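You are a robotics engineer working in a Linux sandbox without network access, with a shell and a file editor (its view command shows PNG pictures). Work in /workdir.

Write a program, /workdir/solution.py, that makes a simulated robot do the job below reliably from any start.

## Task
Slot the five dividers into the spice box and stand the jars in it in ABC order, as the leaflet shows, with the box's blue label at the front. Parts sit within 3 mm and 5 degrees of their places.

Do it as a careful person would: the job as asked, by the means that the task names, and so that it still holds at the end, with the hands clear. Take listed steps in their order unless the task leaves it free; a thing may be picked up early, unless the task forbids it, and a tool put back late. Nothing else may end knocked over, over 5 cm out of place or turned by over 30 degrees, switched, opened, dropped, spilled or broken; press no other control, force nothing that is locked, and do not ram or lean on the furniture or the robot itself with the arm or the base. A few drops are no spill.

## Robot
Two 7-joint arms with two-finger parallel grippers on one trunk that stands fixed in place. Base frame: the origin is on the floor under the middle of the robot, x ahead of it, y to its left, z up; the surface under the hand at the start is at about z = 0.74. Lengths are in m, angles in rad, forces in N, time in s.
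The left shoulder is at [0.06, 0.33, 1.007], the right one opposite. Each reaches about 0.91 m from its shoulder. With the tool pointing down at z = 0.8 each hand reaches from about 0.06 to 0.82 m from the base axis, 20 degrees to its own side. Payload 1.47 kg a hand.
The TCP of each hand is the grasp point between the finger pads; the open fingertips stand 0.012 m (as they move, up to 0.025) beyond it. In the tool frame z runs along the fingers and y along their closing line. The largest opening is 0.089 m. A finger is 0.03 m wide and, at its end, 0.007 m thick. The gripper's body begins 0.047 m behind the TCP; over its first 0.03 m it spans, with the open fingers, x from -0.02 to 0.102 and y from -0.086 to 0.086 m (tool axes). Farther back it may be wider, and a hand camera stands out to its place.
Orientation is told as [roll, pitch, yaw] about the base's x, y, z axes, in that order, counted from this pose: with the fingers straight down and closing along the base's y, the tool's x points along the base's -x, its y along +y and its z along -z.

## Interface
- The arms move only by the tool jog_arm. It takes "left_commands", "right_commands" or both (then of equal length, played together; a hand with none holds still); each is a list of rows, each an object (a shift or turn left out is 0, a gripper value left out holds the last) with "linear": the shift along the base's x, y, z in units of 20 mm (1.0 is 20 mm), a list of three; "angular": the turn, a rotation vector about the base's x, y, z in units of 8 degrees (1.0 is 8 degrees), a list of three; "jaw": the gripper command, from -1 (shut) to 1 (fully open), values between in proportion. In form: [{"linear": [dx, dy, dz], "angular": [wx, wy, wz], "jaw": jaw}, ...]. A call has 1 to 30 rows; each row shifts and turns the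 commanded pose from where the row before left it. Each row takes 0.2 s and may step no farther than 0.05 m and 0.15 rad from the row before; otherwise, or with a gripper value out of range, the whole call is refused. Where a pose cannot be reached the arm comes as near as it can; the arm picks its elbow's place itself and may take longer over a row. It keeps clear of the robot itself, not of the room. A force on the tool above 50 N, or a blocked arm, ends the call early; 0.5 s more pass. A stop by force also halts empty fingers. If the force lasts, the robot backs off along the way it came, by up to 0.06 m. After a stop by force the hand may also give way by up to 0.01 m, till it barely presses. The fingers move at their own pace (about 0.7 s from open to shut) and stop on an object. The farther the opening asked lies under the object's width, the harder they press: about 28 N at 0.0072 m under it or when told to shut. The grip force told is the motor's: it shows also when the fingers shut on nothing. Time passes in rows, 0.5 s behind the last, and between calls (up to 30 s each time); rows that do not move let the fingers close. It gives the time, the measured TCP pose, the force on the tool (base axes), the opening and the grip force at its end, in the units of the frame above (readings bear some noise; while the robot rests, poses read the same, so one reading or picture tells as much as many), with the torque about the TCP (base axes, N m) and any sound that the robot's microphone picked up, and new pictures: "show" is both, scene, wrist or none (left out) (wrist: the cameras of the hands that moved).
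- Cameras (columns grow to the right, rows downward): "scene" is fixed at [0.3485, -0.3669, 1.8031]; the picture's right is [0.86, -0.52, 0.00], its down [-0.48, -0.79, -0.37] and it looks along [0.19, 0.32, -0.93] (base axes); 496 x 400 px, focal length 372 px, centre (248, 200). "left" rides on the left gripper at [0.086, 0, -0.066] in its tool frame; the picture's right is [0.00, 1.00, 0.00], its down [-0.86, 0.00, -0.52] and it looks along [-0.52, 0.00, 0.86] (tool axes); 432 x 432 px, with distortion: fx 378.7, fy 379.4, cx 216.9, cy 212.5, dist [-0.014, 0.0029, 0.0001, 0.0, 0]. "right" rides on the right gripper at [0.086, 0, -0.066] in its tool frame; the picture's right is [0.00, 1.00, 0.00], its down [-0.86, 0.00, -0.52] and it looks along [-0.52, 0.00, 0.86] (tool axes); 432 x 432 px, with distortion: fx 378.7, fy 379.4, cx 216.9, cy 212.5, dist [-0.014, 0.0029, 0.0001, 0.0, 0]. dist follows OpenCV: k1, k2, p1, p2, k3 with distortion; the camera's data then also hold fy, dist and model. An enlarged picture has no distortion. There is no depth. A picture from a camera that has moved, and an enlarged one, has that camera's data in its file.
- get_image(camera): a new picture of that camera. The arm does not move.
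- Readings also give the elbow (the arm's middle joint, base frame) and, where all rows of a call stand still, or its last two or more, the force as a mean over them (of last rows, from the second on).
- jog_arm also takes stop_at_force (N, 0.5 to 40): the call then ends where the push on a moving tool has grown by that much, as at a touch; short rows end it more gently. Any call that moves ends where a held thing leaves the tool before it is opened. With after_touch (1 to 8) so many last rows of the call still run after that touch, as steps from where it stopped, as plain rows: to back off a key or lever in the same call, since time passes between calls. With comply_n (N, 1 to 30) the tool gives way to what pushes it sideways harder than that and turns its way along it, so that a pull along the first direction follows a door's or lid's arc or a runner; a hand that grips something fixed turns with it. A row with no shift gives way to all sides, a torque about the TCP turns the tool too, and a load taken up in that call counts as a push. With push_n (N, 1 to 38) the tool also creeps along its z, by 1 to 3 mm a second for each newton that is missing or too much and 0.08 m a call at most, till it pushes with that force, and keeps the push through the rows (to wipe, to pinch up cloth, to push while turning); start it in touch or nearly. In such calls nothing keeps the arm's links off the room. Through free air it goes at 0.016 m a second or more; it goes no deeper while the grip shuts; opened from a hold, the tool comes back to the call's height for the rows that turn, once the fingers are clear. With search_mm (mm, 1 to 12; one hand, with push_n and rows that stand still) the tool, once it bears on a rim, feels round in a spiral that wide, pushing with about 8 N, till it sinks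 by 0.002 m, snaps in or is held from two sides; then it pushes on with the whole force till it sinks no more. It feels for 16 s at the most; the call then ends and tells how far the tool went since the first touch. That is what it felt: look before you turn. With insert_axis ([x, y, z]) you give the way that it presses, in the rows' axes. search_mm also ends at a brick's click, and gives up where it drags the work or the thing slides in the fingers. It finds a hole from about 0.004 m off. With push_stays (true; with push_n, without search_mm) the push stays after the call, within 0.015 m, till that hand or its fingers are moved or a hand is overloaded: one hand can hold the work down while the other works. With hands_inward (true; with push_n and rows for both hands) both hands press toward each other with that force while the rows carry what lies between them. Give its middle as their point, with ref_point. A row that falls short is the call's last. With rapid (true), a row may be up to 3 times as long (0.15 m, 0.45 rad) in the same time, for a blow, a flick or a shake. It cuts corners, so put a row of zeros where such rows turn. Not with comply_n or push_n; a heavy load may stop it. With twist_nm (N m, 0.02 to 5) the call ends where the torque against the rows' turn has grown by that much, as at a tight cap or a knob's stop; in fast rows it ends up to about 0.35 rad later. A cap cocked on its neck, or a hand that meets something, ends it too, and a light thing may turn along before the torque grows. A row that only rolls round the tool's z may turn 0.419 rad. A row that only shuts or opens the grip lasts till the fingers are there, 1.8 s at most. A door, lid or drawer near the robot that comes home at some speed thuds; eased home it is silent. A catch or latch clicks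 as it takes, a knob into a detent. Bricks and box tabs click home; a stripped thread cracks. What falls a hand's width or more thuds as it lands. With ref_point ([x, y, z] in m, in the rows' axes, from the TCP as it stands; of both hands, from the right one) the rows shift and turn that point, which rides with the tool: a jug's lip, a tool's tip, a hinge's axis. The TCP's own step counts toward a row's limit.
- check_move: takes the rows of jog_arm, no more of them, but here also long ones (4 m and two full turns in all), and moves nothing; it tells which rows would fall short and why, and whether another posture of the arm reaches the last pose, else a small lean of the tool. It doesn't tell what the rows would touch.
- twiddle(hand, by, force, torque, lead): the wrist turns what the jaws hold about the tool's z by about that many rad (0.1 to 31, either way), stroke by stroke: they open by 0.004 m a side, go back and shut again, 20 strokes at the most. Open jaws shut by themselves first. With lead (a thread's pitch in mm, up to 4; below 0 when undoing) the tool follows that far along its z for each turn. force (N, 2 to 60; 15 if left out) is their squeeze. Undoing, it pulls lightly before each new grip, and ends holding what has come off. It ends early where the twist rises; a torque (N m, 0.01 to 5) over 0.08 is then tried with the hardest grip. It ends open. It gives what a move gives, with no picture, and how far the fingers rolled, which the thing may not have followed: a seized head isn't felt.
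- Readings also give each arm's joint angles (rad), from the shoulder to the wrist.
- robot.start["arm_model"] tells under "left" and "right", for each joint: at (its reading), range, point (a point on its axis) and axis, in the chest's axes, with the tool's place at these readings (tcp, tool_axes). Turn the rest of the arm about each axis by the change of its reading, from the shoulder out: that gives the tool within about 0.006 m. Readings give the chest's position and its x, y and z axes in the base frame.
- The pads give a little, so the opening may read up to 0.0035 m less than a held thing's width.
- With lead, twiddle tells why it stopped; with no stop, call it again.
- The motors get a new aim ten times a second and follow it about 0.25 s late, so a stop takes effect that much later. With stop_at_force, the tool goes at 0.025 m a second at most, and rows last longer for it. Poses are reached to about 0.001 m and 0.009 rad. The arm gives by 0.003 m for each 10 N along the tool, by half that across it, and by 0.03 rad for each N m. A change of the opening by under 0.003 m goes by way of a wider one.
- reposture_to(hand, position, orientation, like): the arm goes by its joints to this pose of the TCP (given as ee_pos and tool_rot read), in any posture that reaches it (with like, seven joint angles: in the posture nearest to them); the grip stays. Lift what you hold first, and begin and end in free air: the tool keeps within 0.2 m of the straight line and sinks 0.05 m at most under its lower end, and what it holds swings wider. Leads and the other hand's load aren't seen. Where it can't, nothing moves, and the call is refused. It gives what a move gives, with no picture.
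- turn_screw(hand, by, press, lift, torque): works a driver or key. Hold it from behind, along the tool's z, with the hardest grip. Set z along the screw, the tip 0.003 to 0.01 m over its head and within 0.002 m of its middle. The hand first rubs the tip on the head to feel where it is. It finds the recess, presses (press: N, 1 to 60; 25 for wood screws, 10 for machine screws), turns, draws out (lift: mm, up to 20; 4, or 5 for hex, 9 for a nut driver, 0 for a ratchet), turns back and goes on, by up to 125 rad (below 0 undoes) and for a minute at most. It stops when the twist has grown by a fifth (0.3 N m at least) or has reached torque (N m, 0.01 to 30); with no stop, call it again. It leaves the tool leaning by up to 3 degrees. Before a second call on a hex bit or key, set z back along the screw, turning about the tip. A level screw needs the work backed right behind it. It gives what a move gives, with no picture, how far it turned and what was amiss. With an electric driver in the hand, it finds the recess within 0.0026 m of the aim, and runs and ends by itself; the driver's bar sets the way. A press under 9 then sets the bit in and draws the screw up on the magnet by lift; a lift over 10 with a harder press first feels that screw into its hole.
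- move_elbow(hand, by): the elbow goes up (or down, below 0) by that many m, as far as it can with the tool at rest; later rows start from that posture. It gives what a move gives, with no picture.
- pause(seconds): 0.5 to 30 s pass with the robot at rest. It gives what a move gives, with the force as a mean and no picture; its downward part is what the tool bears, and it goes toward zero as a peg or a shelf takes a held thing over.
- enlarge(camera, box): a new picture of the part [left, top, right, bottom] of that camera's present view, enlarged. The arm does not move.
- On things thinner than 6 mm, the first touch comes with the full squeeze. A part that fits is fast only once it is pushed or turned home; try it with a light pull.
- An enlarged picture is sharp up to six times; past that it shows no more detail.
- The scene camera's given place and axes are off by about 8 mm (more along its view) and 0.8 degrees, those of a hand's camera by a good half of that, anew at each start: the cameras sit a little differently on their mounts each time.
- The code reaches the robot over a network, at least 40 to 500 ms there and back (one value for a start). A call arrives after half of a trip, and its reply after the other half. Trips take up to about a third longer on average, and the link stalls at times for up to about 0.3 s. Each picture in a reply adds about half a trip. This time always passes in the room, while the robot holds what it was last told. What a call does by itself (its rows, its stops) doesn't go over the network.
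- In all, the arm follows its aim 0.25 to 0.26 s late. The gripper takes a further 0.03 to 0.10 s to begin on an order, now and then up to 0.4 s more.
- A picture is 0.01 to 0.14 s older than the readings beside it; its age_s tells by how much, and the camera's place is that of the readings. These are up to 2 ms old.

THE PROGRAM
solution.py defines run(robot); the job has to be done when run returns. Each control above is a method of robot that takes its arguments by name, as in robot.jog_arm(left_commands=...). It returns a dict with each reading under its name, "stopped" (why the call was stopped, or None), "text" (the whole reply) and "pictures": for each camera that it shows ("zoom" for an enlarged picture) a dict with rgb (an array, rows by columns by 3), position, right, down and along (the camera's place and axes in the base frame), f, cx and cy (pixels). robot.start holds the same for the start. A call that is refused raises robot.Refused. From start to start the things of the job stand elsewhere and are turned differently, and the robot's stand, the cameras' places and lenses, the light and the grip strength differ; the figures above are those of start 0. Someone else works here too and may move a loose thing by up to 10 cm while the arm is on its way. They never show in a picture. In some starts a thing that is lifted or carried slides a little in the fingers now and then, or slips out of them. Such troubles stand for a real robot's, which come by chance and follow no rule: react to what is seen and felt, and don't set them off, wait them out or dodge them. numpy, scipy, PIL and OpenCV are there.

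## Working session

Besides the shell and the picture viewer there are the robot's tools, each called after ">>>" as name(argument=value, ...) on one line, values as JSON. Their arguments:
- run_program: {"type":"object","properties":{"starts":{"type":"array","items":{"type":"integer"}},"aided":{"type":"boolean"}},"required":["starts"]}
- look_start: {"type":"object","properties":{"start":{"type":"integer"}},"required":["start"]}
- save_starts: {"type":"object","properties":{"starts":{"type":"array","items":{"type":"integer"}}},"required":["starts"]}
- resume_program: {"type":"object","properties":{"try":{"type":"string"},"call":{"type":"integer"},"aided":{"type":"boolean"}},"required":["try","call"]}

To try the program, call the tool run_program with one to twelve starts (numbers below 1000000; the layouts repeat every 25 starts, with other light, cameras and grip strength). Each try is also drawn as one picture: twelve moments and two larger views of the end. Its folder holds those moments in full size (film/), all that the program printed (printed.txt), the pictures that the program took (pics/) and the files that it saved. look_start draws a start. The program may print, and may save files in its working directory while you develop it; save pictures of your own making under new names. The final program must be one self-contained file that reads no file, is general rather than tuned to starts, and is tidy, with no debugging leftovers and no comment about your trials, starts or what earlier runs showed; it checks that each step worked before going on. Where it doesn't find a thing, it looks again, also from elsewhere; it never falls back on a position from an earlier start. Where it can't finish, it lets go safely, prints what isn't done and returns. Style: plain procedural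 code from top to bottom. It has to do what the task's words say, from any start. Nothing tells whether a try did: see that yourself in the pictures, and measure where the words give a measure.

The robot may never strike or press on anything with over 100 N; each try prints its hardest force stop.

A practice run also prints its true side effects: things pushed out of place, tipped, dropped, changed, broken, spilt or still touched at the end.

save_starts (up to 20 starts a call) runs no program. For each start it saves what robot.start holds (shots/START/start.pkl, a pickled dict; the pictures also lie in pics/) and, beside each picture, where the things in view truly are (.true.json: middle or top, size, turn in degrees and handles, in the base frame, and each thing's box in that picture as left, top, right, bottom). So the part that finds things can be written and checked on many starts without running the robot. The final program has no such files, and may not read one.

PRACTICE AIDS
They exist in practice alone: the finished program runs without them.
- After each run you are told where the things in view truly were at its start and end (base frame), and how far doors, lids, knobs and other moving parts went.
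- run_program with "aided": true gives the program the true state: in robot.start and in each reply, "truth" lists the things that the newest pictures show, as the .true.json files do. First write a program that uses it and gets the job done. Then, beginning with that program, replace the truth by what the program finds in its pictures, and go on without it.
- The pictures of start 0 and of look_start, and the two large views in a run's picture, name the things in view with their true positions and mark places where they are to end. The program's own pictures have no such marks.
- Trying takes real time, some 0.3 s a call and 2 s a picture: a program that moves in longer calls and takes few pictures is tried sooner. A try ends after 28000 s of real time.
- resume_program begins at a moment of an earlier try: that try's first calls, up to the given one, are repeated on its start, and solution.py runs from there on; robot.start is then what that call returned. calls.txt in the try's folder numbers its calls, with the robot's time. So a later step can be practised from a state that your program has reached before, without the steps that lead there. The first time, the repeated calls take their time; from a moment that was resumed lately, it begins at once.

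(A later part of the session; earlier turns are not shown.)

```bash
cd /workdir && cat src/a_head.py src/b_geom.py src/c_move.py src/d_pics.py
```

```text
"""Slot the five dividers into the spice box and stand the jars in it in ABC order.

The hand cameras are first calibrated on the box. The box is then drawn to where the arms reach it, with its
label to the front. The parts go in in the leaflet's order; each is looked at before it is taken and after it
is placed. A part that has been moved or has slipped is searched for, picked up as it lies and set right.
Lengths are in m and angles in rad, in the base frame unless said otherwise.
"""
import functools
import itertools
import math

import cv2
import numpy as np
from scipy.ndimage import binary_closing, binary_erosion, binary_opening, gaussian_filter1d
from scipy.optimize import least_squares
from scipy.spatial.transform import Rotation

TABLE = 0.74
UP = np.array([0.0, 0.0, 1.0])

# The box's own frame: x along its length, y from the label's side to the back.
BOX_HALF = np.array([0.1235, 0.0945])
BOX_RIM = TABLE + 0.052
BOX_FLOOR = TABLE + 0.012
BOX_WALL = 0.01
BOX_FRONT_YAW = -math.pi / 2
PITCH = 0.058

DIVIDER_LENGTH = {"long": 0.233, "short": 0.175}
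DIVIDER_HEIGHT = 0.040
DIVIDER_THICK = 0.005
RACKED_TOP = TABLE + 0.046

# Where the notches lie along a divider, and heights (from its middle) at which their sides show.
NOTCHES = {"long": ((-PITCH, 0.0, PITCH), (0.006, 0.015)), "short": ((-PITCH / 2, PITCH / 2), (-0.004, -0.01, -0.016))}

RACK_PITCH = 0.04
RACK_ORDER = ("short", "long", "short", "long", "short")
GROOVES = [("long", (0.0, PITCH / 2, 0.0)), ("long", (0.0, -PITCH / 2, 0.0)), ("short", (-PITCH, 0.0, math.pi / 2)),
           ("short", (0.0, 0.0, math.pi / 2)), ("short", (PITCH, 0.0, math.pi / 2))]

JAR_RADIUS = 0.0215
JAR_HEIGHT = 0.078
LID_RADIUS = 0.0211
LID_FIT = 0.56
PRINT_WIDTH = 0.0376

# The space before, the width of and the space after each letter of the lids' type, where a capital is 69 high.
LETTERS = {"A": (2, 68, 2), "B": (7, 61, 4), "C": (4, 65, 3), "D": (7, 61, 4), "E": (7, 56, 4), "F": (7, 50, 4),
           "G": (4, 67, 7), "H": (7, 58, 7), "I": (7, 14, 7), "L": (7, 51, 3), "M": (7, 69, 7), "N": (7, 58, 7),
           "P": (7, 56, 4), "R": (7, 63, 2), "S": (3, 60, 4), "T": (1, 59, 1), "U": (6, 60, 6), "Y": (2, 63, 2)}

# In ABC order: the lid's shade against the table's, and whether its print is lighter (1) or darker (-1) than it.
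JARS = {"anise": ((0.45, 0.74, -0.3), 1), "basil": ((-0.53, -0.48, -0.5), 1), "chilli": ((1.0, 0.08, -0.3), 1),
        "dill": ((-0.66, 0.12, -0.3), 1), "fennel": ((0.13, -0.01, 0.4), -1), "ginger": ((0.48, 0.25, 0.2), -1),
        "mace": ((0.68, -0.67, 0.0), -1), "nutmeg": ((0.36, -0.12, -0.2), 1), "pepper": ((0.1, 0.1, -0.8), 1),
        "salt": ((-0.3, 0.62, -0.3), 1), "thyme": ((0.09, 0.12, 0.0), 1), "turmeric": ((0.26, -1.33, 0.1), -1)}

# The shades of the spices and of the dividers' wood, against the table's.
SPICES = {"anise": (0.3, -0.4, -0.8), "basil": (-0.06, -0.62, -0.8), "chilli": (1.05, -0.22, -0.8),
          "dill": (-0.09, -0.53, -0.65), "fennel": (0.14, -0.45, -0.45), "ginger": (0.29, -0.42, -0.1),
          "mace": (0.6, -0.75, -0.45), "nutmeg": (0.48, -0.38, -0.9), "pepper": (0.17, -0.03, -1.15),
          "salt": (0.11, 0.07, 0.15), "thyme": (0.06, -0.45, -0.75), "turmeric": (0.45, -1.15, -0.2)}
WOODS = {"long": (0.5, -0.15, -0.4), "short": (0.25, -0.25, 0.3)}

# For each stage of the search for a part's pose: the edges' blur (pixels), the guesses kept and the step.
SEARCH_STAGES = [(4.0, 300, 0.003), (2.5, 100, 0.002), (1.5, 40, 0.001), (0.8, 12, 0.0005), (0.6, 4, 0.00025)]

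SHOULDER = {"left": np.array([0.06, 0.33, 1.007]), "right": np.array([0.06, -0.33, 1.007])}
SIDE = {"left": 1, "right": -1}
PLAIN_POSTURE = [0.18, -0.4, 0.0, 2.1, 0.0, 0.9, 0.0]
FULL_OPENING = 0.089
CAMERA_PLACE = np.array([0.086, 0.0, -0.066])
CAMERA_SLANT = 0.543
EASY_STRETCH = 0.625
FULL_STRETCH = 0.644
WRIST_RANGE = math.radians(155)

TRAVEL_HEIGHT = 0.89
TURNING_HEIGHT = 0.93
MEETING_POINT = np.array([0.5, 0.0, 0.98])
JAR_OPENING = 0.055
DIVIDER_OPENING = 0.028
DIVIDER_LIFT = 0.085

MAP_MIDDLE = np.array([0.64, 0.0, 0.0])
MAP_HALF = (0.44, 0.76)
MAP_PIXEL = 0.004
SURVEY_SPOTS = {"left": [(0.52, 0.33), (0.78, 0.33), (0.78, 0.05)],
                "right": [(0.52, -0.05), (0.78, -0.2), (0.58, -0.38)]}
FAR_AWAY = [9.0] * 3 + [0.0] * 4

state = {}


# ---------------------------------------------------------------- geometry

def wrap(angle):
    return (angle + math.pi) % (2 * math.pi) - math.pi


def unit(vector):
    return vector / (np.linalg.norm(vector, axis=-1, keepdims=True) + 1e-12)


def toward(angle):
    return np.array([math.cos(angle), math.sin(angle), 0.0])


def angle_of(vector):
    return math.atan2(vector[1], vector[0])


def at_height(point, z):
    return np.array([point[0], point[1], z])


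def rotation(vector):
    return Rotation.from_rotvec(vector).as_matrix()


def turn_between(axes_from, axes_to):
    return Rotation.from_matrix(axes_to @ axes_from.T).as_rotvec()


def place(pose, points):
    """Points of a standing thing's own frame (z as in the base frame) in the base frame; pose is x, y, yaw."""
    return np.asarray(points, float) @ rotation(pose[2] * UP).T + [pose[0], pose[1], 0.0]


def local(pose, points):
    return (np.asarray(points, float) - [pose[0], pose[1], 0.0]) @ rotation(pose[2] * UP)


def combine(pose, inner):
    """A pose given in a standing thing's frame, in the base frame."""
    return np.r_[place(pose, at_height(inner, 0))[:2], wrap(pose[2] + inner[2])]


def on_thing(pose, grasp, rise=0.0):
    """The tool pose for a grasp (point, axes) given in a standing thing's frame."""
    return place(pose, grasp[0]) + rise * UP, rotation(pose[2] * UP) @ grasp[1]


def shifted(tool, shift):
    return tool[0] + shift, tool[1]


def tool_axes(heading, lean=(0.0, 0.0)):
    """Tool axes with the camera's side toward heading and the fingers swung from straight down toward lean."""
    return rotation([lean[1], -lean[0], 0.0]) @ rotation(heading * UP) @ np.diag([1.0, -1.0, -1.0])


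def heading_and_lean(axes):
    lean = unit(axes[:2, 2]) * math.acos(np.clip(-axes[2, 2], -1, 1))
    return angle_of(rotation([-lean[1], lean[0], 0.0]) @ axes[:, 0]), lean


def bearing(hand, point):
    return angle_of(point[:2] - SHOULDER[hand][:2])


def wrist_angle(hand, point, axes):
    """How far the last joint is from the middle of its range, roughly."""
    return wrap(heading_and_lean(axes)[0] - bearing(hand, point))


def wrist_span(hand, point, axes):
    """The vector from the shoulder to the wrist for a tool pose; the straight arm has 0.649."""
    span = point - 0.2468 * axes[:, 2] - SHOULDER[hand]
    return span - 0.076 * unit(span - (span @ axes[:, 2]) * axes[:, 2])


def wrist_bend(hand, point, axes):
    """How far the tool is bent down from the forearm, roughly; near zero the wrist flips over."""
    span = wrist_span(hand, point, axes)
    length = np.linalg.norm(span)
    forearm = math.acos(np.clip((length ** 2 + 0.0346) / (0.702 * length), -1, 1)) - math.asin(span[2] / length)
    return math.atan2(-axes[2, 2], axes[:2, 2] @ unit(span[:2])) - forearm - 0.22


def reaches(hand, point, axes, limit=EASY_STRETCH):
    return (0.25 < np.linalg.norm(wrist_span(hand, point, axes)) < limit and wrist_bend(hand, point, axes) > 0.12
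            and abs(wrist_angle(hand, point, axes)) < WRIST_RANGE)


def fingertip(opening):
    """How far the fingertips stand beyond the TCP."""
    return float(np.interp(opening, [0.0, 0.03, 0.05, 0.07, 0.089], [0.025, 0.025, 0.023, 0.019, 0.012]))


def hand_blocks(opening):
    """The hand as blocks (low corner, high corner) in the tool frame, the fingers' parts first."""
    tip, pad = fingertip(opening), opening / 2
    knuckle = 0.054 + 0.38 * opening
    finger = [((-0.015, pad, tip - 0.042), (0.015, pad + 0.007, tip)),
              ((-0.009, pad + 0.007, tip - 0.046), (0.009, pad + 0.013, tip - 0.010)),
              ((-0.015, pad - 0.002, tip - 0.075), (0.015, pad + 0.018, tip - 0.041)),
              ((-0.007, pad, tip - 0.075), (0.007, pad + 0.030, tip - 0.052)),
              ((-0.007, pad, tip - 0.095), (0.007, knuckle, tip - 0.062))]
    mirrored = [((low[0], -high[1], low[2]), (high[0], -low[1], high[2])) for low, high in finger]
    body = [((-0.025, -0.053, -0.085), (0.025, 0.053, -0.047)),
            ((-0.058, -0.053, -0.125), (0.040, 0.053, -0.083)),
            ((-0.040, -0.055, -0.295), (0.040, 0.055, -0.125)),
            ((0.072, -0.016, -0.100), (0.112, 0.016, -0.062)),
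            ((0.040, -0.006, -0.125), (0.080, 0.006, -0.090))]
    return np.array(finger + mirrored + body)


def block_points(low, high, spacing):
    ticks = [np.linspace(a, b, int(math.ceil((b - a) / spacing)) + 1) for a, b in zip(low, high)]
    grid = np.stack(np.meshgrid(*ticks, indexing="ij"), -1).reshape(-1, 3)
    return grid[((grid == low) | (grid == high)).any(1)]


# ---------------------------------------------------------------- moving

def other(hand):
    return "right" if hand == "left" else "left"


def reading(hand, name):
    return state["reply"][hand + "_" + name]


def tool_pose(hand):
    axes = Rotation.from_euler("xyz", reading(hand, "tool_rot")).as_matrix() @ np.diag([-1.0, 1.0, -1.0])
    return np.array(reading(hand, "ee_pos")), axes


def row(shift=(0.0, 0.0, 0.0), turn=(0.0, 0.0, 0.0)):
    return {"linear": [float(v) / 0.02 for v in shift], "angular": [math.degrees(v) / 8 for v in turn]}


def jog(hand, rows, **options):
    """Play rows on one hand; gives why it was stopped, or None."""
    for first in range(0, len(rows), 30):
        part = {hand + "_commands": rows[first:first + 30]}
        state["reply"] = state["robot"].jog_arm(**part, **options)
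        if state["reply"]["stopped"]:
            state["aim"][hand] = tool_pose(hand)
            break
    return state["reply"]["stopped"]


def leg(hand, start, goal, wrist, speed):
    """Tool poses, a row apart, from start to goal; the wrist stays within its range. Gives its last angle too."""
    (heading, lean), (_, goal_lean) = heading_and_lean(start[1]), heading_and_lean(goal[1])
    swing = wrap(bearing(hand, goal[0]) - bearing(hand, start[0]))
    turn = wrist_angle(hand, *goal) - wrist + swing
    if abs(wrap(turn)) < 0.2:
        turn = wrap(turn)
    upright = np.allclose(start[1][2], goal[1][2], atol=0.06)
    if upright:
        goal_lean = rotation(-turn * UP)[:2, :2] @ goal_lean
    angle = np.linalg.norm(goal_lean - lean) + abs(turn)
    steps = max(np.linalg.norm(goal[0] - start[0]) / (0.2 * speed), angle / 0.135, 1e-6)
    weights = np.ones(math.ceil(steps)) if steps < 2 else np.r_[0.35, 0.7, np.ones(math.ceil(steps) - 2), 0.7, 0.35]
    poses = []
    for t in np.cumsum(weights) / weights.sum():
        swung = rotation(upright * t * turn * UP)[:2, :2] @ (lean + t * (goal_lean - lean))
        poses.append((start[0] + t * (goal[0] - start[0]), tool_axes(heading + t * turn, swung)))
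    return poses, wrist + turn - swing


def route(hand, goals, speed):
    start = state["aim"][hand]
    joint = reading(hand, "joint angles")[6] * SIDE[hand]
    wrist = joint + wrap(wrist_angle(hand, *start) - joint)
    poses = [start]
    for goal in goals:
        more, wrist = leg(hand, poses[-1], goal, wrist, speed)
        poses += more
    return poses


def move(hand, goals, speed=0.2, opening=None, rest=0, **options):
    """Take the tool through the goals (point, axes); gives why it was stopped, or None."""
    poses = route(hand, goals, speed)
    rows = [row(b[0] - a[0], turn_between(a[1], b[1])) for a, b in zip(poses, poses[1:])]
    rows += [row() for _ in range(rest)]
    if opening is not None:
        rows[0]["jaw"] = 2 * opening / FULL_OPENING - 1
    state["aim"][hand] = poses[-1]
    return jog(hand, rows, **options)


def set_opening(hand, opening):
    jog(hand, [{"jaw": 2 * opening / FULL_OPENING - 1}])
    return reading(hand, "gripper_width")


def miss(hand, goal):
    """How far the tool is from a pose, with its turn counted at a divider's length."""
    point, axes = tool_pose(hand)
    return np.linalg.norm(np.r_[goal[0] - point, 0.1 * turn_between(axes, goal[1])])


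def settle(hand, goal, within=0.0008, tries=4):
    """Correct the tool's pose by its readings, since the joints stick a little; gives why it was stopped."""
    for _ in range(tries):
        note('  settle', hand, (1000 * (goal[0] - tool_pose(hand)[0])).round(1), np.degrees(turn_between(tool_pose(hand)[1], goal[1])).round(2))  #dbg
        if miss(hand, goal) < within:
            break
        state["aim"][hand] = tool_pose(hand)
        if move(hand, [goal], rest=1):
            return state["reply"]["stopped"]
    state["aim"][hand] = goal
    return None


def by_way_of(hand, goal, height):
    ends = state["aim"][hand], goal
    return [(at_height(point, height), axes) for point, axes in ends if point[2] < height - 0.002] + [goal]


def straighten(hand):
    """Bring the arm back to its plain posture, from which the elbow drifts with every move."""
    note('  straighten', hand, reading(hand, "joint angles"))  #dbg
    robot, goal = state["robot"], (np.array([0.5, 0.25 * SIDE[hand], 1.05]), tool_axes(0.0))
    if move(hand, by_way_of(hand, goal, 0.93), rest=1):
        return state["reply"]["stopped"]
    for _ in range(2):
        try:
            state["reply"] = robot.reposture_to(hand=hand, position=goal[0].tolist(), orientation=[0.0, 0.0, math.pi],
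                                                like=PLAIN_POSTURE)
            break
        except robot.Refused:
            note('  REFUSED', reading(hand, "joint angles"))  #dbg
            state["reply"] = robot.move_elbow(hand=hand, by=0.3)
    state["aim"][hand] = tool_pose(hand)
    note('  straightened', hand, reading(hand, "joint angles"))  #dbg
    return state["reply"]["stopped"]


def travel(hand, goal, height=TRAVEL_HEIGHT, speed=0.2, opening=None, within=0.006):
    """Go to a tool pose by way of a safe height; gives why the tool did not get there, or None."""
    for again in (False, True):
        if again and straighten(hand) or move(hand, by_way_of(hand, goal, height), speed, opening, rest=1):
            return state["reply"]["stopped"]
        if miss(hand, goal) < within or not settle(hand, goal, within, 2) and miss(hand, goal) < within:
            return None
        note('  travel missed', hand, goal[0].round(3), round(miss(hand, goal), 4), reading(hand, "joint angles"))  #dbg
    return "out of reach"


def park(hand):
    goal = np.array([0.3, 0.55 * SIDE[hand], 1.05]), tool_axes(0.7 * SIDE[hand])
    if miss(hand, goal) > 0.05:
        travel(hand, goal, 0.95, within=0.05)


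def use(hand):
    """Get the other arm out of this one's way, and this one into a posture with room in its joints."""
    park(other(hand))
    joints = reading(hand, "joint angles")
    if abs(joints[2]) > 1.0 or abs(joints[4]) > 1.3 or joints[5] < 0:
        straighten(hand)


# ---------------------------------------------------------------- pictures

def make_view(hand, picture, opening):
    """A picture with its camera's data and a mask of the pixels that the fingers leave clear."""
    axes = np.stack([picture["right"], picture["down"], picture["along"]], 1)
    view = {"hand": hand, "rgb": picture["rgb"].astype(np.float32), "origin": np.array(picture["position"]),
            "axes": Rotation.from_matrix(axes).as_matrix(), "dist": picture.get("dist", (0.0, 0.0)),
            "focal": np.array([picture["f"], picture.get("fy", picture["f"])]),
            "centre": np.array([picture["cx"], picture["cy"]]) - 0.5}
    tool = view["axes"] @ (rotation([0.0, -CAMERA_SLANT, 0.0]) @ rotation(math.pi / 2 * UP)).T
    clear = np.zeros(view["rgb"].shape[:2], np.float32)
    clear[3:-3, 3:-3] = 1
    for low, high in hand_blocks(opening)[:10]:
        corners = view["origin"] + (block_points(low - 0.003, high + 0.003, 1.0) - CAMERA_PLACE) @ tool.T
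        cv2.fillConvexPoly(clear, cv2.convexHull(project(view, corners).astype(np.int32)), 0)
    view["clear"] = clear
    return view


def camera(view, mount=None):
    """The camera's place and axes, corrected by its mount's shift and turn and by the table's true height."""
    mount = state["mount"][view["hand"]] if mount is None else mount
    return view["origin"] + view["axes"] @ mount[:3] + mount[6] * UP, view["axes"] @ rotation(mount[3:6])


def project(view, points, mount=None):
    origin, axes = camera(view, mount)
    seen = (points - origin) @ axes
    flat = seen[..., :2] / np.maximum(seen[..., 2:], 0.01)
    square = np.minimum((flat ** 2).sum(-1, keepdims=True), 1.5)
    return flat * (1 + view["dist"][0] * square + view["dist"][1] * square ** 2) * view["focal"] + view["centre"]


def sample(image, pixels):
    grid = pixels.reshape(-1, pixels.shape[-2], 2).astype(np.float32)
    return cv2.remap(image, grid, None, cv2.INTER_LINEAR).reshape(pixels.shape[:-1] + image.shape[2:])


def grid_points(half, pixel, z):
    """A level grid around the origin: rows along y, columns along x."""
    x, y = (pixel * np.arange(-round(h / pixel), round(h / pixel) + 1) for h in half)
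    return np.stack(np.broadcast_arrays(x[None], y[:, None], z), -1)


def colours_at(view, points):
    """The picture's colours at these points, and whether each is in clear view."""
    pixels = project(view, points)
    return sample(view["rgb"], pixels), sample(view["clear"], pixels) > 0.99


def shade(rgb):
    """A colour as logarithms: red over green, blue over green, and brightness."""
    logs = np.log(rgb + 6.0)
    return np.stack([logs[..., 0] - logs[..., 1], logs[..., 2] - logs[..., 1], np.log(rgb.mean(-1) + 6.0)], -1)


def table_shade(views):
    """The commonest shade in these pictures, which is the table's."""
    shades = np.concatenate([shade(cv2.blur(v["rgb"], (5, 5)))[v["clear"] > 0][::7] for v in views])
    counts, reds, blues = np.histogram2d(shades[:, 0], shades[:, 1], 60, [(-0.6, 0.6), (-0.6, 0.6)])
    red, blue = np.unravel_index(cv2.blur(counts, (3, 3)).argmax(), counts.shape)
    return np.median(shades[np.hypot(shades[:, 0] - reds[red], shades[:, 1] - blues[blue]) < 0.1], 0)


def shades_at(view, points):
    """The shade against the table's at these points, and whether each is in clear view."""
    rgb, seen = colours_at(view, points)
    return shade(rgb) - state["table shade"][view["hand"]], seen


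def edge_slopes(rgb):
    """How steeply brightness and colour change, squared, as complex numbers of twice the slope's angle."""
    logs = cv2.GaussianBlur(np.log(rgb + 12.0), (0, 0), 0.8)
    shades = np.dstack([logs[..., 1], 2 * (logs[..., 0] - logs[..., 1]), 2 * (logs[..., 2] - logs[..., 1])])
    return ((np.gradient(shades, axis=1) + 1j * np.gradient(shades, axis=0)) ** 2).sum(2)


def is_wood(shades):
    return (shades[..., 0] > 0.13) & (shades[..., 1] < np.minimum(shades[..., 0] - 0.27, 0.02))


def is_bare(shades):
    return np.hypot(shades[..., 0], shades[..., 1]) < 0.085
```

```bash
cd /workdir && cat src/e_find.py src/f_lids.py src/g_room.py src/dbg.py
```

```text
# ---------------------------------------------------------------- finding the box and the dividers

def table_grid(z):
    return grid_points(MAP_HALF, MAP_PIXEL, z) + MAP_MIDDLE


def wood_map(views, z):
    """1 where all views show wood at this height, -1 where one does not, 0 where none looks."""
    seen_any, denied = False, False
    for view in views:
        shades, seen = shades_at(view, table_grid(z))
        seen_any, denied = seen_any | seen, denied | (seen & ~is_wood(shades))
    return (seen_any - 2.0 * denied).astype(np.float32)


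def best_match(field, pattern):
    """The pose at which a pattern, a function of its own x and y, fits the map best, and how well (up to 1)."""
    best = (-2.0, None)
    for yaw in np.radians(np.arange(-180, 0, 3)):
        x, y, _ = np.abs(local((0, 0, yaw), grid_points((0.18, 0.18), MAP_PIXEL, 0))).transpose(2, 0, 1)
        kernel = pattern(x, y).astype(np.float32)
        scores = cv2.filter2D(field, -1, kernel / np.abs(kernel).sum(), borderType=cv2.BORDER_CONSTANT)
        if scores.max() > best[0]:
            best = (scores.max(), np.r_[table_grid(0).reshape(-1, 3)[scores.argmax(), :2], yaw])
    return best


def box_pattern(x, y):
    outside = np.maximum(x - BOX_HALF[0], y - BOX_HALF[1])
    return np.select([outside < -0.014, outside < 0, outside < 0.014], [0.1, 1, -1])


def rack_pattern(x, y):
    body = np.maximum(x - 0.072, y - 0.083)
    stubs = np.maximum(x - DIVIDER_LENGTH["long"] / 2, np.abs(y - RACK_PITCH) - 0.005)
    return np.select([body < 0, stubs < 0, (body < 0.05) & (x > 0.09) | (body < 0.015) & (y > 0.083)], [0.4, 4, -0.7])


def outline(half, z, end_span, side_span, count):
    """Points and outward normals on the ends and sides of a level rectangle, within the spans from its middle."""
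    points, normals = [], []
    for sign in (1, -1):
        for t in np.r_[np.linspace(*end_span, count), -np.linspace(*end_span, count)]:
            points.append((sign * half[0], t, z))
            normals.append((sign, 0, 0))
        for t in np.r_[np.linspace(*side_span, count), -np.linspace(*side_span, count)]:
            points.append((t, sign * half[1], z))
            normals.append((0, sign, 0))
    return np.array(points), np.array(normals, float)


def box_outline():
    return outline(BOX_HALF, BOX_RIM, (0.003, 0.088), (0.003, 0.117), 16)


def divider_outline(kind):
    half = DIVIDER_LENGTH[kind] / 2
    return outline((half, DIVIDER_THICK / 2), RACKED_TOP, (0.0002, 0.0008), (0.078, half - 0.004), 5)


def wood_edges(view, pose, shape, reach):
    """Where the wood ends near each point of an outline whose side face is turned away from the camera.

    Gives the points' indices, the edges' pixels and the outward directions in the picture.
    """
    points, normals = place(pose, shape[0]), place((0, 0, pose[2]), shape[1])
    pixels = project(view, points)
    along = unit(project(view, points + 0.001 * np.cross(normals, UP)) - pixels)
    outward = np.c_[-along[:, 1], along[:, 0]]
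    scale = ((project(view, points + 0.001 * normals) - pixels) * outward).sum(1) / 0.001
    outward *= np.sign(scale)[:, None]
    steps = np.arange(-1, 1.001, 1 / 48) * (reach * np.median(np.abs(scale)) + 2.5)
    lines = pixels[:, None] + steps[:, None] * outward[:, None]
    rgb = sum(sample(view["rgb"], lines + k * along[:, None]) for k in (-1, 0, 1)) / 3
    table = state["table shade"][view["hand"]]
    warmth = rgb @ [math.exp(-table[0]), -0.5, -0.5 * math.exp(-table[1])]
    fall = -gaussian_filter1d(warmth, 0.7 / (steps[1] - steps[0]), order=1, mode="nearest")
    index, peak = np.arange(len(points)), fall.argmax(1)
    weight = np.maximum(fall - 0.5 * fall.max(1, keepdims=True), 0) * (np.abs(steps - steps[peak, None]) < 2)
    edge = (weight * steps).sum(1) / (weight.sum(1) + 1e-9)
    inner, outer = (np.abs(steps - edge[:, None] - side).argmin(1) for side in (-2.5, 2.5))
    good = (((camera(view)[0] - points) * normals).sum(1) < 0.004) & (sample(view["clear"], lines).min(1) > 0.99)
    good &= is_wood(shade(rgb[index, inner]) - table) & (warmth[index, outer] < 0.55 * warmth[index, inner])
    return index[good], (pixels + edge[:, None] * outward)[good], outward[good]


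def edge_errors(views, edges, pose, shape, mount=None):
    return np.concatenate([((project(view, place(pose, shape[0][index]), mount) - pixels) * outward).sum(1)
                           for view, (index, pixels, outward) in zip(views, edges)])


def fit_outline(views, pose, shape, reaches_in_turn=(0.008, 0.003, 0.0015)):
    """Move a pose till its outline lies on the wood's edges; None unless both an end and a side bear it out."""
    start = np.array(pose, float)
    for reach in reaches_in_turn:
        edges = [wood_edges(view, pose, shape, reach) for view in views]
        pose = least_squares(lambda p: np.r_[edge_errors(views, edges, p, shape), (p - start) * (30, 30, 3)],
                             pose, loss="soft_l1", f_scale=0.4, x_scale=0.001).x
    close = np.abs(edge_errors(views, edges, pose, shape)) < 3.0
    normals = np.concatenate([shape[1][index] for index, _, _ in edges])[close]
    return pose if np.abs(normals).sum(0)[:2].min() >= 0.12 * len(shape[0]) and close.mean() > 0.6 else None


def calibrate(hand, views, pose, box_known):
    """Fit how the camera sits on its mount, and the box's pose, to the box's rim in several views.

    Gives the pose and the share of the edges that agree with it.
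    """
    shape, start = box_outline(), np.array(pose, float)
    weights = np.r_[np.full(3, 2e4 if box_known else 1.0), np.full(7, 60.0)]
    for reach in (0.014, 0.006, 0.002, 0.0015):
        edges = [wood_edges(view, pose, shape, reach) for view in views]

        def errors(x):
            found = edge_errors(views, edges, x[:3], shape, x[3:10]) + x[10]
            return np.r_[found, (x[:10] - np.r_[start, np.zeros(7)]) * weights, 3 * x[10]]

        fit = least_squares(errors, np.r_[pose, state["mount"][hand], 0.0], loss="soft_l1", f_scale=0.3, x_scale=0.001)
        pose, state["mount"][hand] = fit.x[:3], fit.x[3:10]
    state['dbg']=fit  #dbg
    return pose, (np.abs(fit.fun[:-11]) < 0.7).sum() / max(len(fit.fun) - 11, 50 * len(views))


# ---------------------------------------------------------------- finding the jars

def word_picture(word):
    """A word in bold capitals, 69 pixels high."""
    letters = []
    for letter in word.upper():
        drawn = cv2.putText(np.zeros((120, 120), np.uint8), letter, (20, 90), cv2.FONT_HERSHEY_SIMPLEX, 2.6, 255, 14)
        left, top, width, height = cv2.boundingRect(drawn)
        before, ink, after = LETTERS[letter]
        glyph = cv2.resize(drawn[top:top + height, left:left + width], (ink, 69))
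        letters.append(np.pad(glyph, ((20, 20), (before, after))))
    return np.hstack(letters).astype(np.float32)


def lid_prints():
    """Each jar's name as printed on its lid, at every turn in steps of 6 degrees, for correlating."""
    prints = []
    for name, (_, ink) in JARS.items():
        word = word_picture(name)
        size = np.array(word.shape[::-1])
        word = cv2.GaussianBlur(word if ink > 0 else cv2.erode(word, np.ones((5, 5))), (0, 0), size[0] / 60)
        for yaw in np.radians(np.arange(0, 360, 6)):
            spots = local((0, 0, yaw), lid_spots(0))[:, :2] * [1, -1] * size[0] / PRINT_WIDTH + size / 2
            marks = ink * sample(word, spots[None])[0]
            prints.append(marks)
    return fine_detail(np.array(prints)).reshape(len(JARS), 60, -1)


def lid_spots(z):
    grid = grid_points((0.02, 0.02), 0.0008, z)
    return grid[np.hypot(grid[..., 0], grid[..., 1]) < 0.0195]


def fine_detail(marks):
    """Brightness over a lid (last axis) without the slow changes that the light makes, scaled to length one."""
    x, y, _ = 50 * lid_spots(0).T
    slow = np.linalg.qr(np.c_[np.ones_like(x), x, y, x * y, x * x, y * y])[0]
    return unit(marks - marks @ slow @ slow.T)


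def round_places(view, z):
    """Where the picture shows a lid-sized circle at this height."""
    origin, axes = camera(view)
    distance = max((z - origin[2]) / min(axes[2, 2], -0.5), 0.05)
    grid = grid_points((0.8 * distance,) * 2, 0.001, z) + at_height(origin + 1.25 * distance * axes[:, 2], 0)
    rgb, seen = colours_at(view, grid)
    slope = edge_slopes(rgb)
    slope *= cv2.erode(seen.astype(np.uint8), np.ones((5, 5))) / (np.abs(slope) + 0.0006)
    x, y, _ = grid_points((0.025, 0.025), 0.001, 0).transpose(2, 0, 1)
    ring = np.exp(-((np.hypot(x, y) - LID_RADIUS) / 0.001) ** 2 + 2j * np.arctan2(y, x))
    ring /= np.abs(ring).sum()
    score = cv2.filter2D(slope.real, -1, ring.real) + cv2.filter2D(slope.imag, -1, ring.imag)
    return grid[(score > 0.42) & (score == cv2.dilate(score, np.ones((13, 13))))]


def centre_lid(view, centre):
    """Move a lid's middle till its circle lies on the edge that stands against the background."""
    normals = np.array([toward(angle) for angle in np.radians(np.arange(0, 360, 6))])
    for reach in (0.003, 0.0015):
        steps = np.linspace(-reach, reach, 25)
        rgb, seen = colours_at(view, centre + (LID_RADIUS + steps)[:, None] * normals[:, None])
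        change = np.linalg.norm(gaussian_filter1d(rgb, 0.0004 / (steps[1] - steps[0]), 1, 1, mode="nearest"), axis=2)
        weight = np.maximum(change - 0.7 * change.max(1, keepdims=True), 1e-9)
        edge = (weight * steps).sum(1) / weight.sum(1)
        good = seen.all(1) & (normals @ (camera(view)[0] - centre) < JAR_RADIUS)
        shift = least_squares(lambda s: np.r_[normals[good, :2] @ s - edge[good], 0.1 * s], [0.0, 0.0],
                              loss="cauchy", f_scale=0.0003, x_scale=0.001).x
        centre = centre + at_height(shift, 0)
    return centre


def read_lid(view, centre):
    """How well a lid fits each jar by its print and its colour, and the yaw that each reading gives."""
    shifts = grid_points((0.001, 0.001), 0.0005, 0).reshape(-1, 1, 3)
    blur = 0.0005 * view["focal"][0] / np.linalg.norm(centre - view["origin"])
    softened = cv2.GaussianBlur(view["rgb"], (0, 0), math.sqrt(max(blur ** 2 - 0.5, 0.01)))
    rgb, seen = colours_at(dict(view, rgb=softened), lid_spots(0) + centre + shifts)
    if seen.mean() < 0.97:
        return np.full(len(JARS), -1.0), np.zeros(len(JARS))
    match = (state["prints"] @ fine_detail(rgb.mean(2)).T).max(2)
    jars, turn = np.arange(len(JARS)), match.argmax(1)
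    before, peak, after = (match[jars, (turn + k) % 60] for k in (-1, 0, 1))
    yaws = np.radians(6 * (turn + 0.5 * (after - before) / (2 * peak - before - after + 1e-9)))
    colour = np.median(shade(rgb), (0, 1)) - state["table shade"][view["hand"]]
    wanted = np.array([lid_shade for lid_shade, _ in JARS.values()])
    glare = np.clip((wanted[:, :2] @ colour[:2]) / (wanted[:, :2] ** 2).sum(1), 0.4, 1.3)
    misfit = np.c_[colour[:2] - glare[:, None] * wanted[:, :2], 0.2 * (colour[2] - wanted[:, 2])]
    state['dbg']=(peak,colour,peak-match[jars,(turn+30)%60])  #dbg
    return peak - np.clip(0.7 * np.linalg.norm(misfit, axis=1) - 0.05, 0, 0.35), yaws


def lids_in(view, z):
    """The lids that a picture shows at this height, as (name, pose, fit)."""
    found = {}
    for centre in round_places(view, z):
        centre = centre_lid(view, centre)
        fits, yaws = read_lid(view, centre)
        best = fits.argmax()
        name = list(JARS)[best]
        if fits[best] > max(LID_FIT, found.get(name, (0, 0))[1]):
            found[name] = (np.r_[centre[:2], wrap(yaws[best])], fits[best])
    return found


# ---------------------------------------------------------------- room for the hand

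def prism(pose, half, top, radius=0.0):
    """An upright obstacle with a rectangular footprint, grown by a radius."""
    return [*pose, *half, radius, top]


def box_prisms(box):
    walls = [prism(box, BOX_HALF, BOX_FLOOR)]
    for sign in (1, -1):
        x, y = sign * (BOX_HALF - BOX_WALL / 2)
        walls.append(prism(combine(box, (x, 0, 0)), (BOX_WALL / 2, BOX_HALF[1]), BOX_RIM))
        walls.append(prism(combine(box, (0, y, 0)), (BOX_HALF[0], BOX_WALL / 2), BOX_RIM))
    return walls


def rack_prisms():
    rails = [prism(combine(state["rack"], (x, 0, 0)), (0.008, 0.092), TABLE + 0.03) for x in (-0.06, 0.06)]
    return rails + [prism(state["rack"], (0.068, 0.092), TABLE + 0.008)]


def divider_prism(kind, pose):
    return prism(pose, (DIVIDER_LENGTH[kind] / 2, DIVIDER_THICK / 2), BOX_RIM if in_box(pose) else RACKED_TOP)


def cell(name):
    line, column = divmod(list(JARS).index(name), 4)
    return combine(state["box"], ((column - 1.5) * PITCH, (1 - line) * PITCH, 0.0))


def in_box(point, margin=0.0):
    return (np.abs(local(state["box"], at_height(point, 0))[:2]) < BOX_HALF + margin).all()


def lid_height(pose):
    return (BOX_FLOOR if in_box(pose) else TABLE) + JAR_HEIGHT


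def jar_prism(pose):
    return prism(pose, (0.0, 0.0), lid_height(pose), JAR_RADIUS)


def obstacles(without=None):
    """All that stands on the table, but for the jar of that name or the racked divider of that number."""
    found = box_prisms(state["box"]) + rack_prisms()
    found += [divider_prism(kind, combine(state["box"], spot)) for kind, spot in state["fitted"]]
    found += [divider_prism(RACK_ORDER[key], pose) for key, pose in state["racked"].items() if key != without]
    return found + [jar_prism(pose) for key, pose in state["jars"].items() if key != without]


def gaps(points, prisms):
    """The distance of each point (rows) from each prism (columns), roughly; below zero inside."""
    x, y, yaw, half_x, half_y, radius, top = np.array(prisms).T
    flat = (points[:, :1] - x + 1j * (points[:, 1:2] - y)) * np.exp(-1j * yaw)
    along, across = np.abs(flat.real) - half_x, np.abs(flat.imag) - half_y
    beside = np.hypot(np.maximum(along, 0), np.maximum(across, 0)) + np.minimum(np.maximum(along, across), 0)
    return np.maximum(beside - radius, points[:, 2:] - top)


def on_map(field, points):
    index = np.rint((points[..., :2] - MAP_MIDDLE[:2] + MAP_HALF) / MAP_PIXEL).astype(int)
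    return field[np.clip(index[..., 1], 0, field.shape[0] - 1), np.clip(index[..., 0], 0, field.shape[1] - 1)]


@functools.lru_cache(maxsize=None)
def hand_points(opening):
    blocks = hand_blocks(opening)
    return np.concatenate([block_points(*block, 0.005 if k in (0, 5) else 0.012) for k, block in enumerate(blocks)])


def room(tool, opening, prisms):
    """The hand's least distance from these obstacles, the table and the leaflet."""
    points = tool[0] + hand_points(opening) @ tool[1].T
    ground = on_map(state["heights"], points)
    over_ground = ((points[:, 2] - ground) * np.where(ground > TABLE, 0.5, 1.0)).min()
    low = points[points[:, 2] < 0.85]
    return min(over_ground, gaps(low, prisms).min()) if len(low) else over_ground


def map_table(views):
    """Note where the table's top is, and how high the leaflet stands, which leans back from its foot."""
    grid = table_grid(TABLE)
    bare, seen_any = False, False
    for view in views:
        shades, seen = shades_at(dict(view, rgb=cv2.blur(view["rgb"], (3, 3))), grid)
        bare, seen_any = bare | (seen & is_bare(shades)), seen_any | seen
    bare = binary_opening(bare, np.ones((5, 5)))
    known = gaps(grid.reshape(-1, 3) + UP * -1, obstacles()).min(1).reshape(bare.shape) < 0.03
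    unknown = binary_opening(seen_any & ~bare & ~known, np.ones((12, 6)))
    behind_table = (np.cumsum(bare, axis=1) > 25) & (grid[..., 0] > 0.6)
    rise = 2.1 * MAP_PIXEL * np.cumsum(np.maximum.accumulate(unknown & behind_table, axis=1), axis=1)
    state["heights"] = TABLE + np.minimum(cv2.dilate(rise, np.ones((11, 3))), 0.28)
    state["surface"] = binary_closing(bare | known, np.ones((9, 9))) & (state["heights"] == TABLE)


def free_spots(prisms):
    """Places on the table where a jar could wait, with room all round."""
    spots = table_grid(TABLE)[::5, ::5].reshape(-1, 3)
    spots = spots[on_map(binary_erosion(state["surface"], np.ones((41, 41))), spots)]
    return spots[gaps(spots - UP, prisms).min(1) > JAR_RADIUS + 0.035]


import pickle
import time as _time
LOG = {'views': [], 'calls': []}
def note(*a):
    line = f"[{state['reply']['time_s']:.0f} c{len(LOG['calls'])} v{len(LOG['views'])}] " + ' '.join(str(x) for x in a)
    open('notes.txt', 'a').write(line + '\n')
def keep(hand, p, held):
    p = dict(p); p.update(hand=hand, held=held, opening=reading(hand, 'gripper_width'), tool=tool_pose(hand), q=reading(hand, 'joint angles'), time=state['reply']['time_s'], tag=sys._getframe(2).f_code.co_name + '<' + sys._getframe(3).f_code.co_name, snap=snapshot())
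    LOG['views'].append(p)
def snapshot():
    import copy
    return copy.deepcopy({k: v for k, v in state.items() if k not in ('robot', 'reply', 'prints', 'heights', 'surface')})
class Proxy:
    def __init__(s, r): s.r = r; s.Refused = r.Refused; s.start = r.start
    def __getattr__(s, n):
        def f(**k):
            out = getattr(s.r, n)(**k)
            LOG['calls'].append((n, k, {a: b for a, b in out.items() if a != 'pictures'}))
            if out.get('stopped') and 'as much as was asked' not in out['stopped']: note('  STOP', n, out['stopped'][:110])
            return out
        return f
import sys
_run = run
def run(robot):
    np.set_printoptions(suppress=True, linewidth=200)
    t0 = _time.time()
    try:
        _run(Proxy(robot))
    finally:
        LOG['state'] = {k: v for k, v in state.items() if k not in ('robot', 'reply', 'prints')}
        pickle.dump(LOG, open('log.pkl', 'wb'))
        note('real time', round(_time.time() - t0))
```

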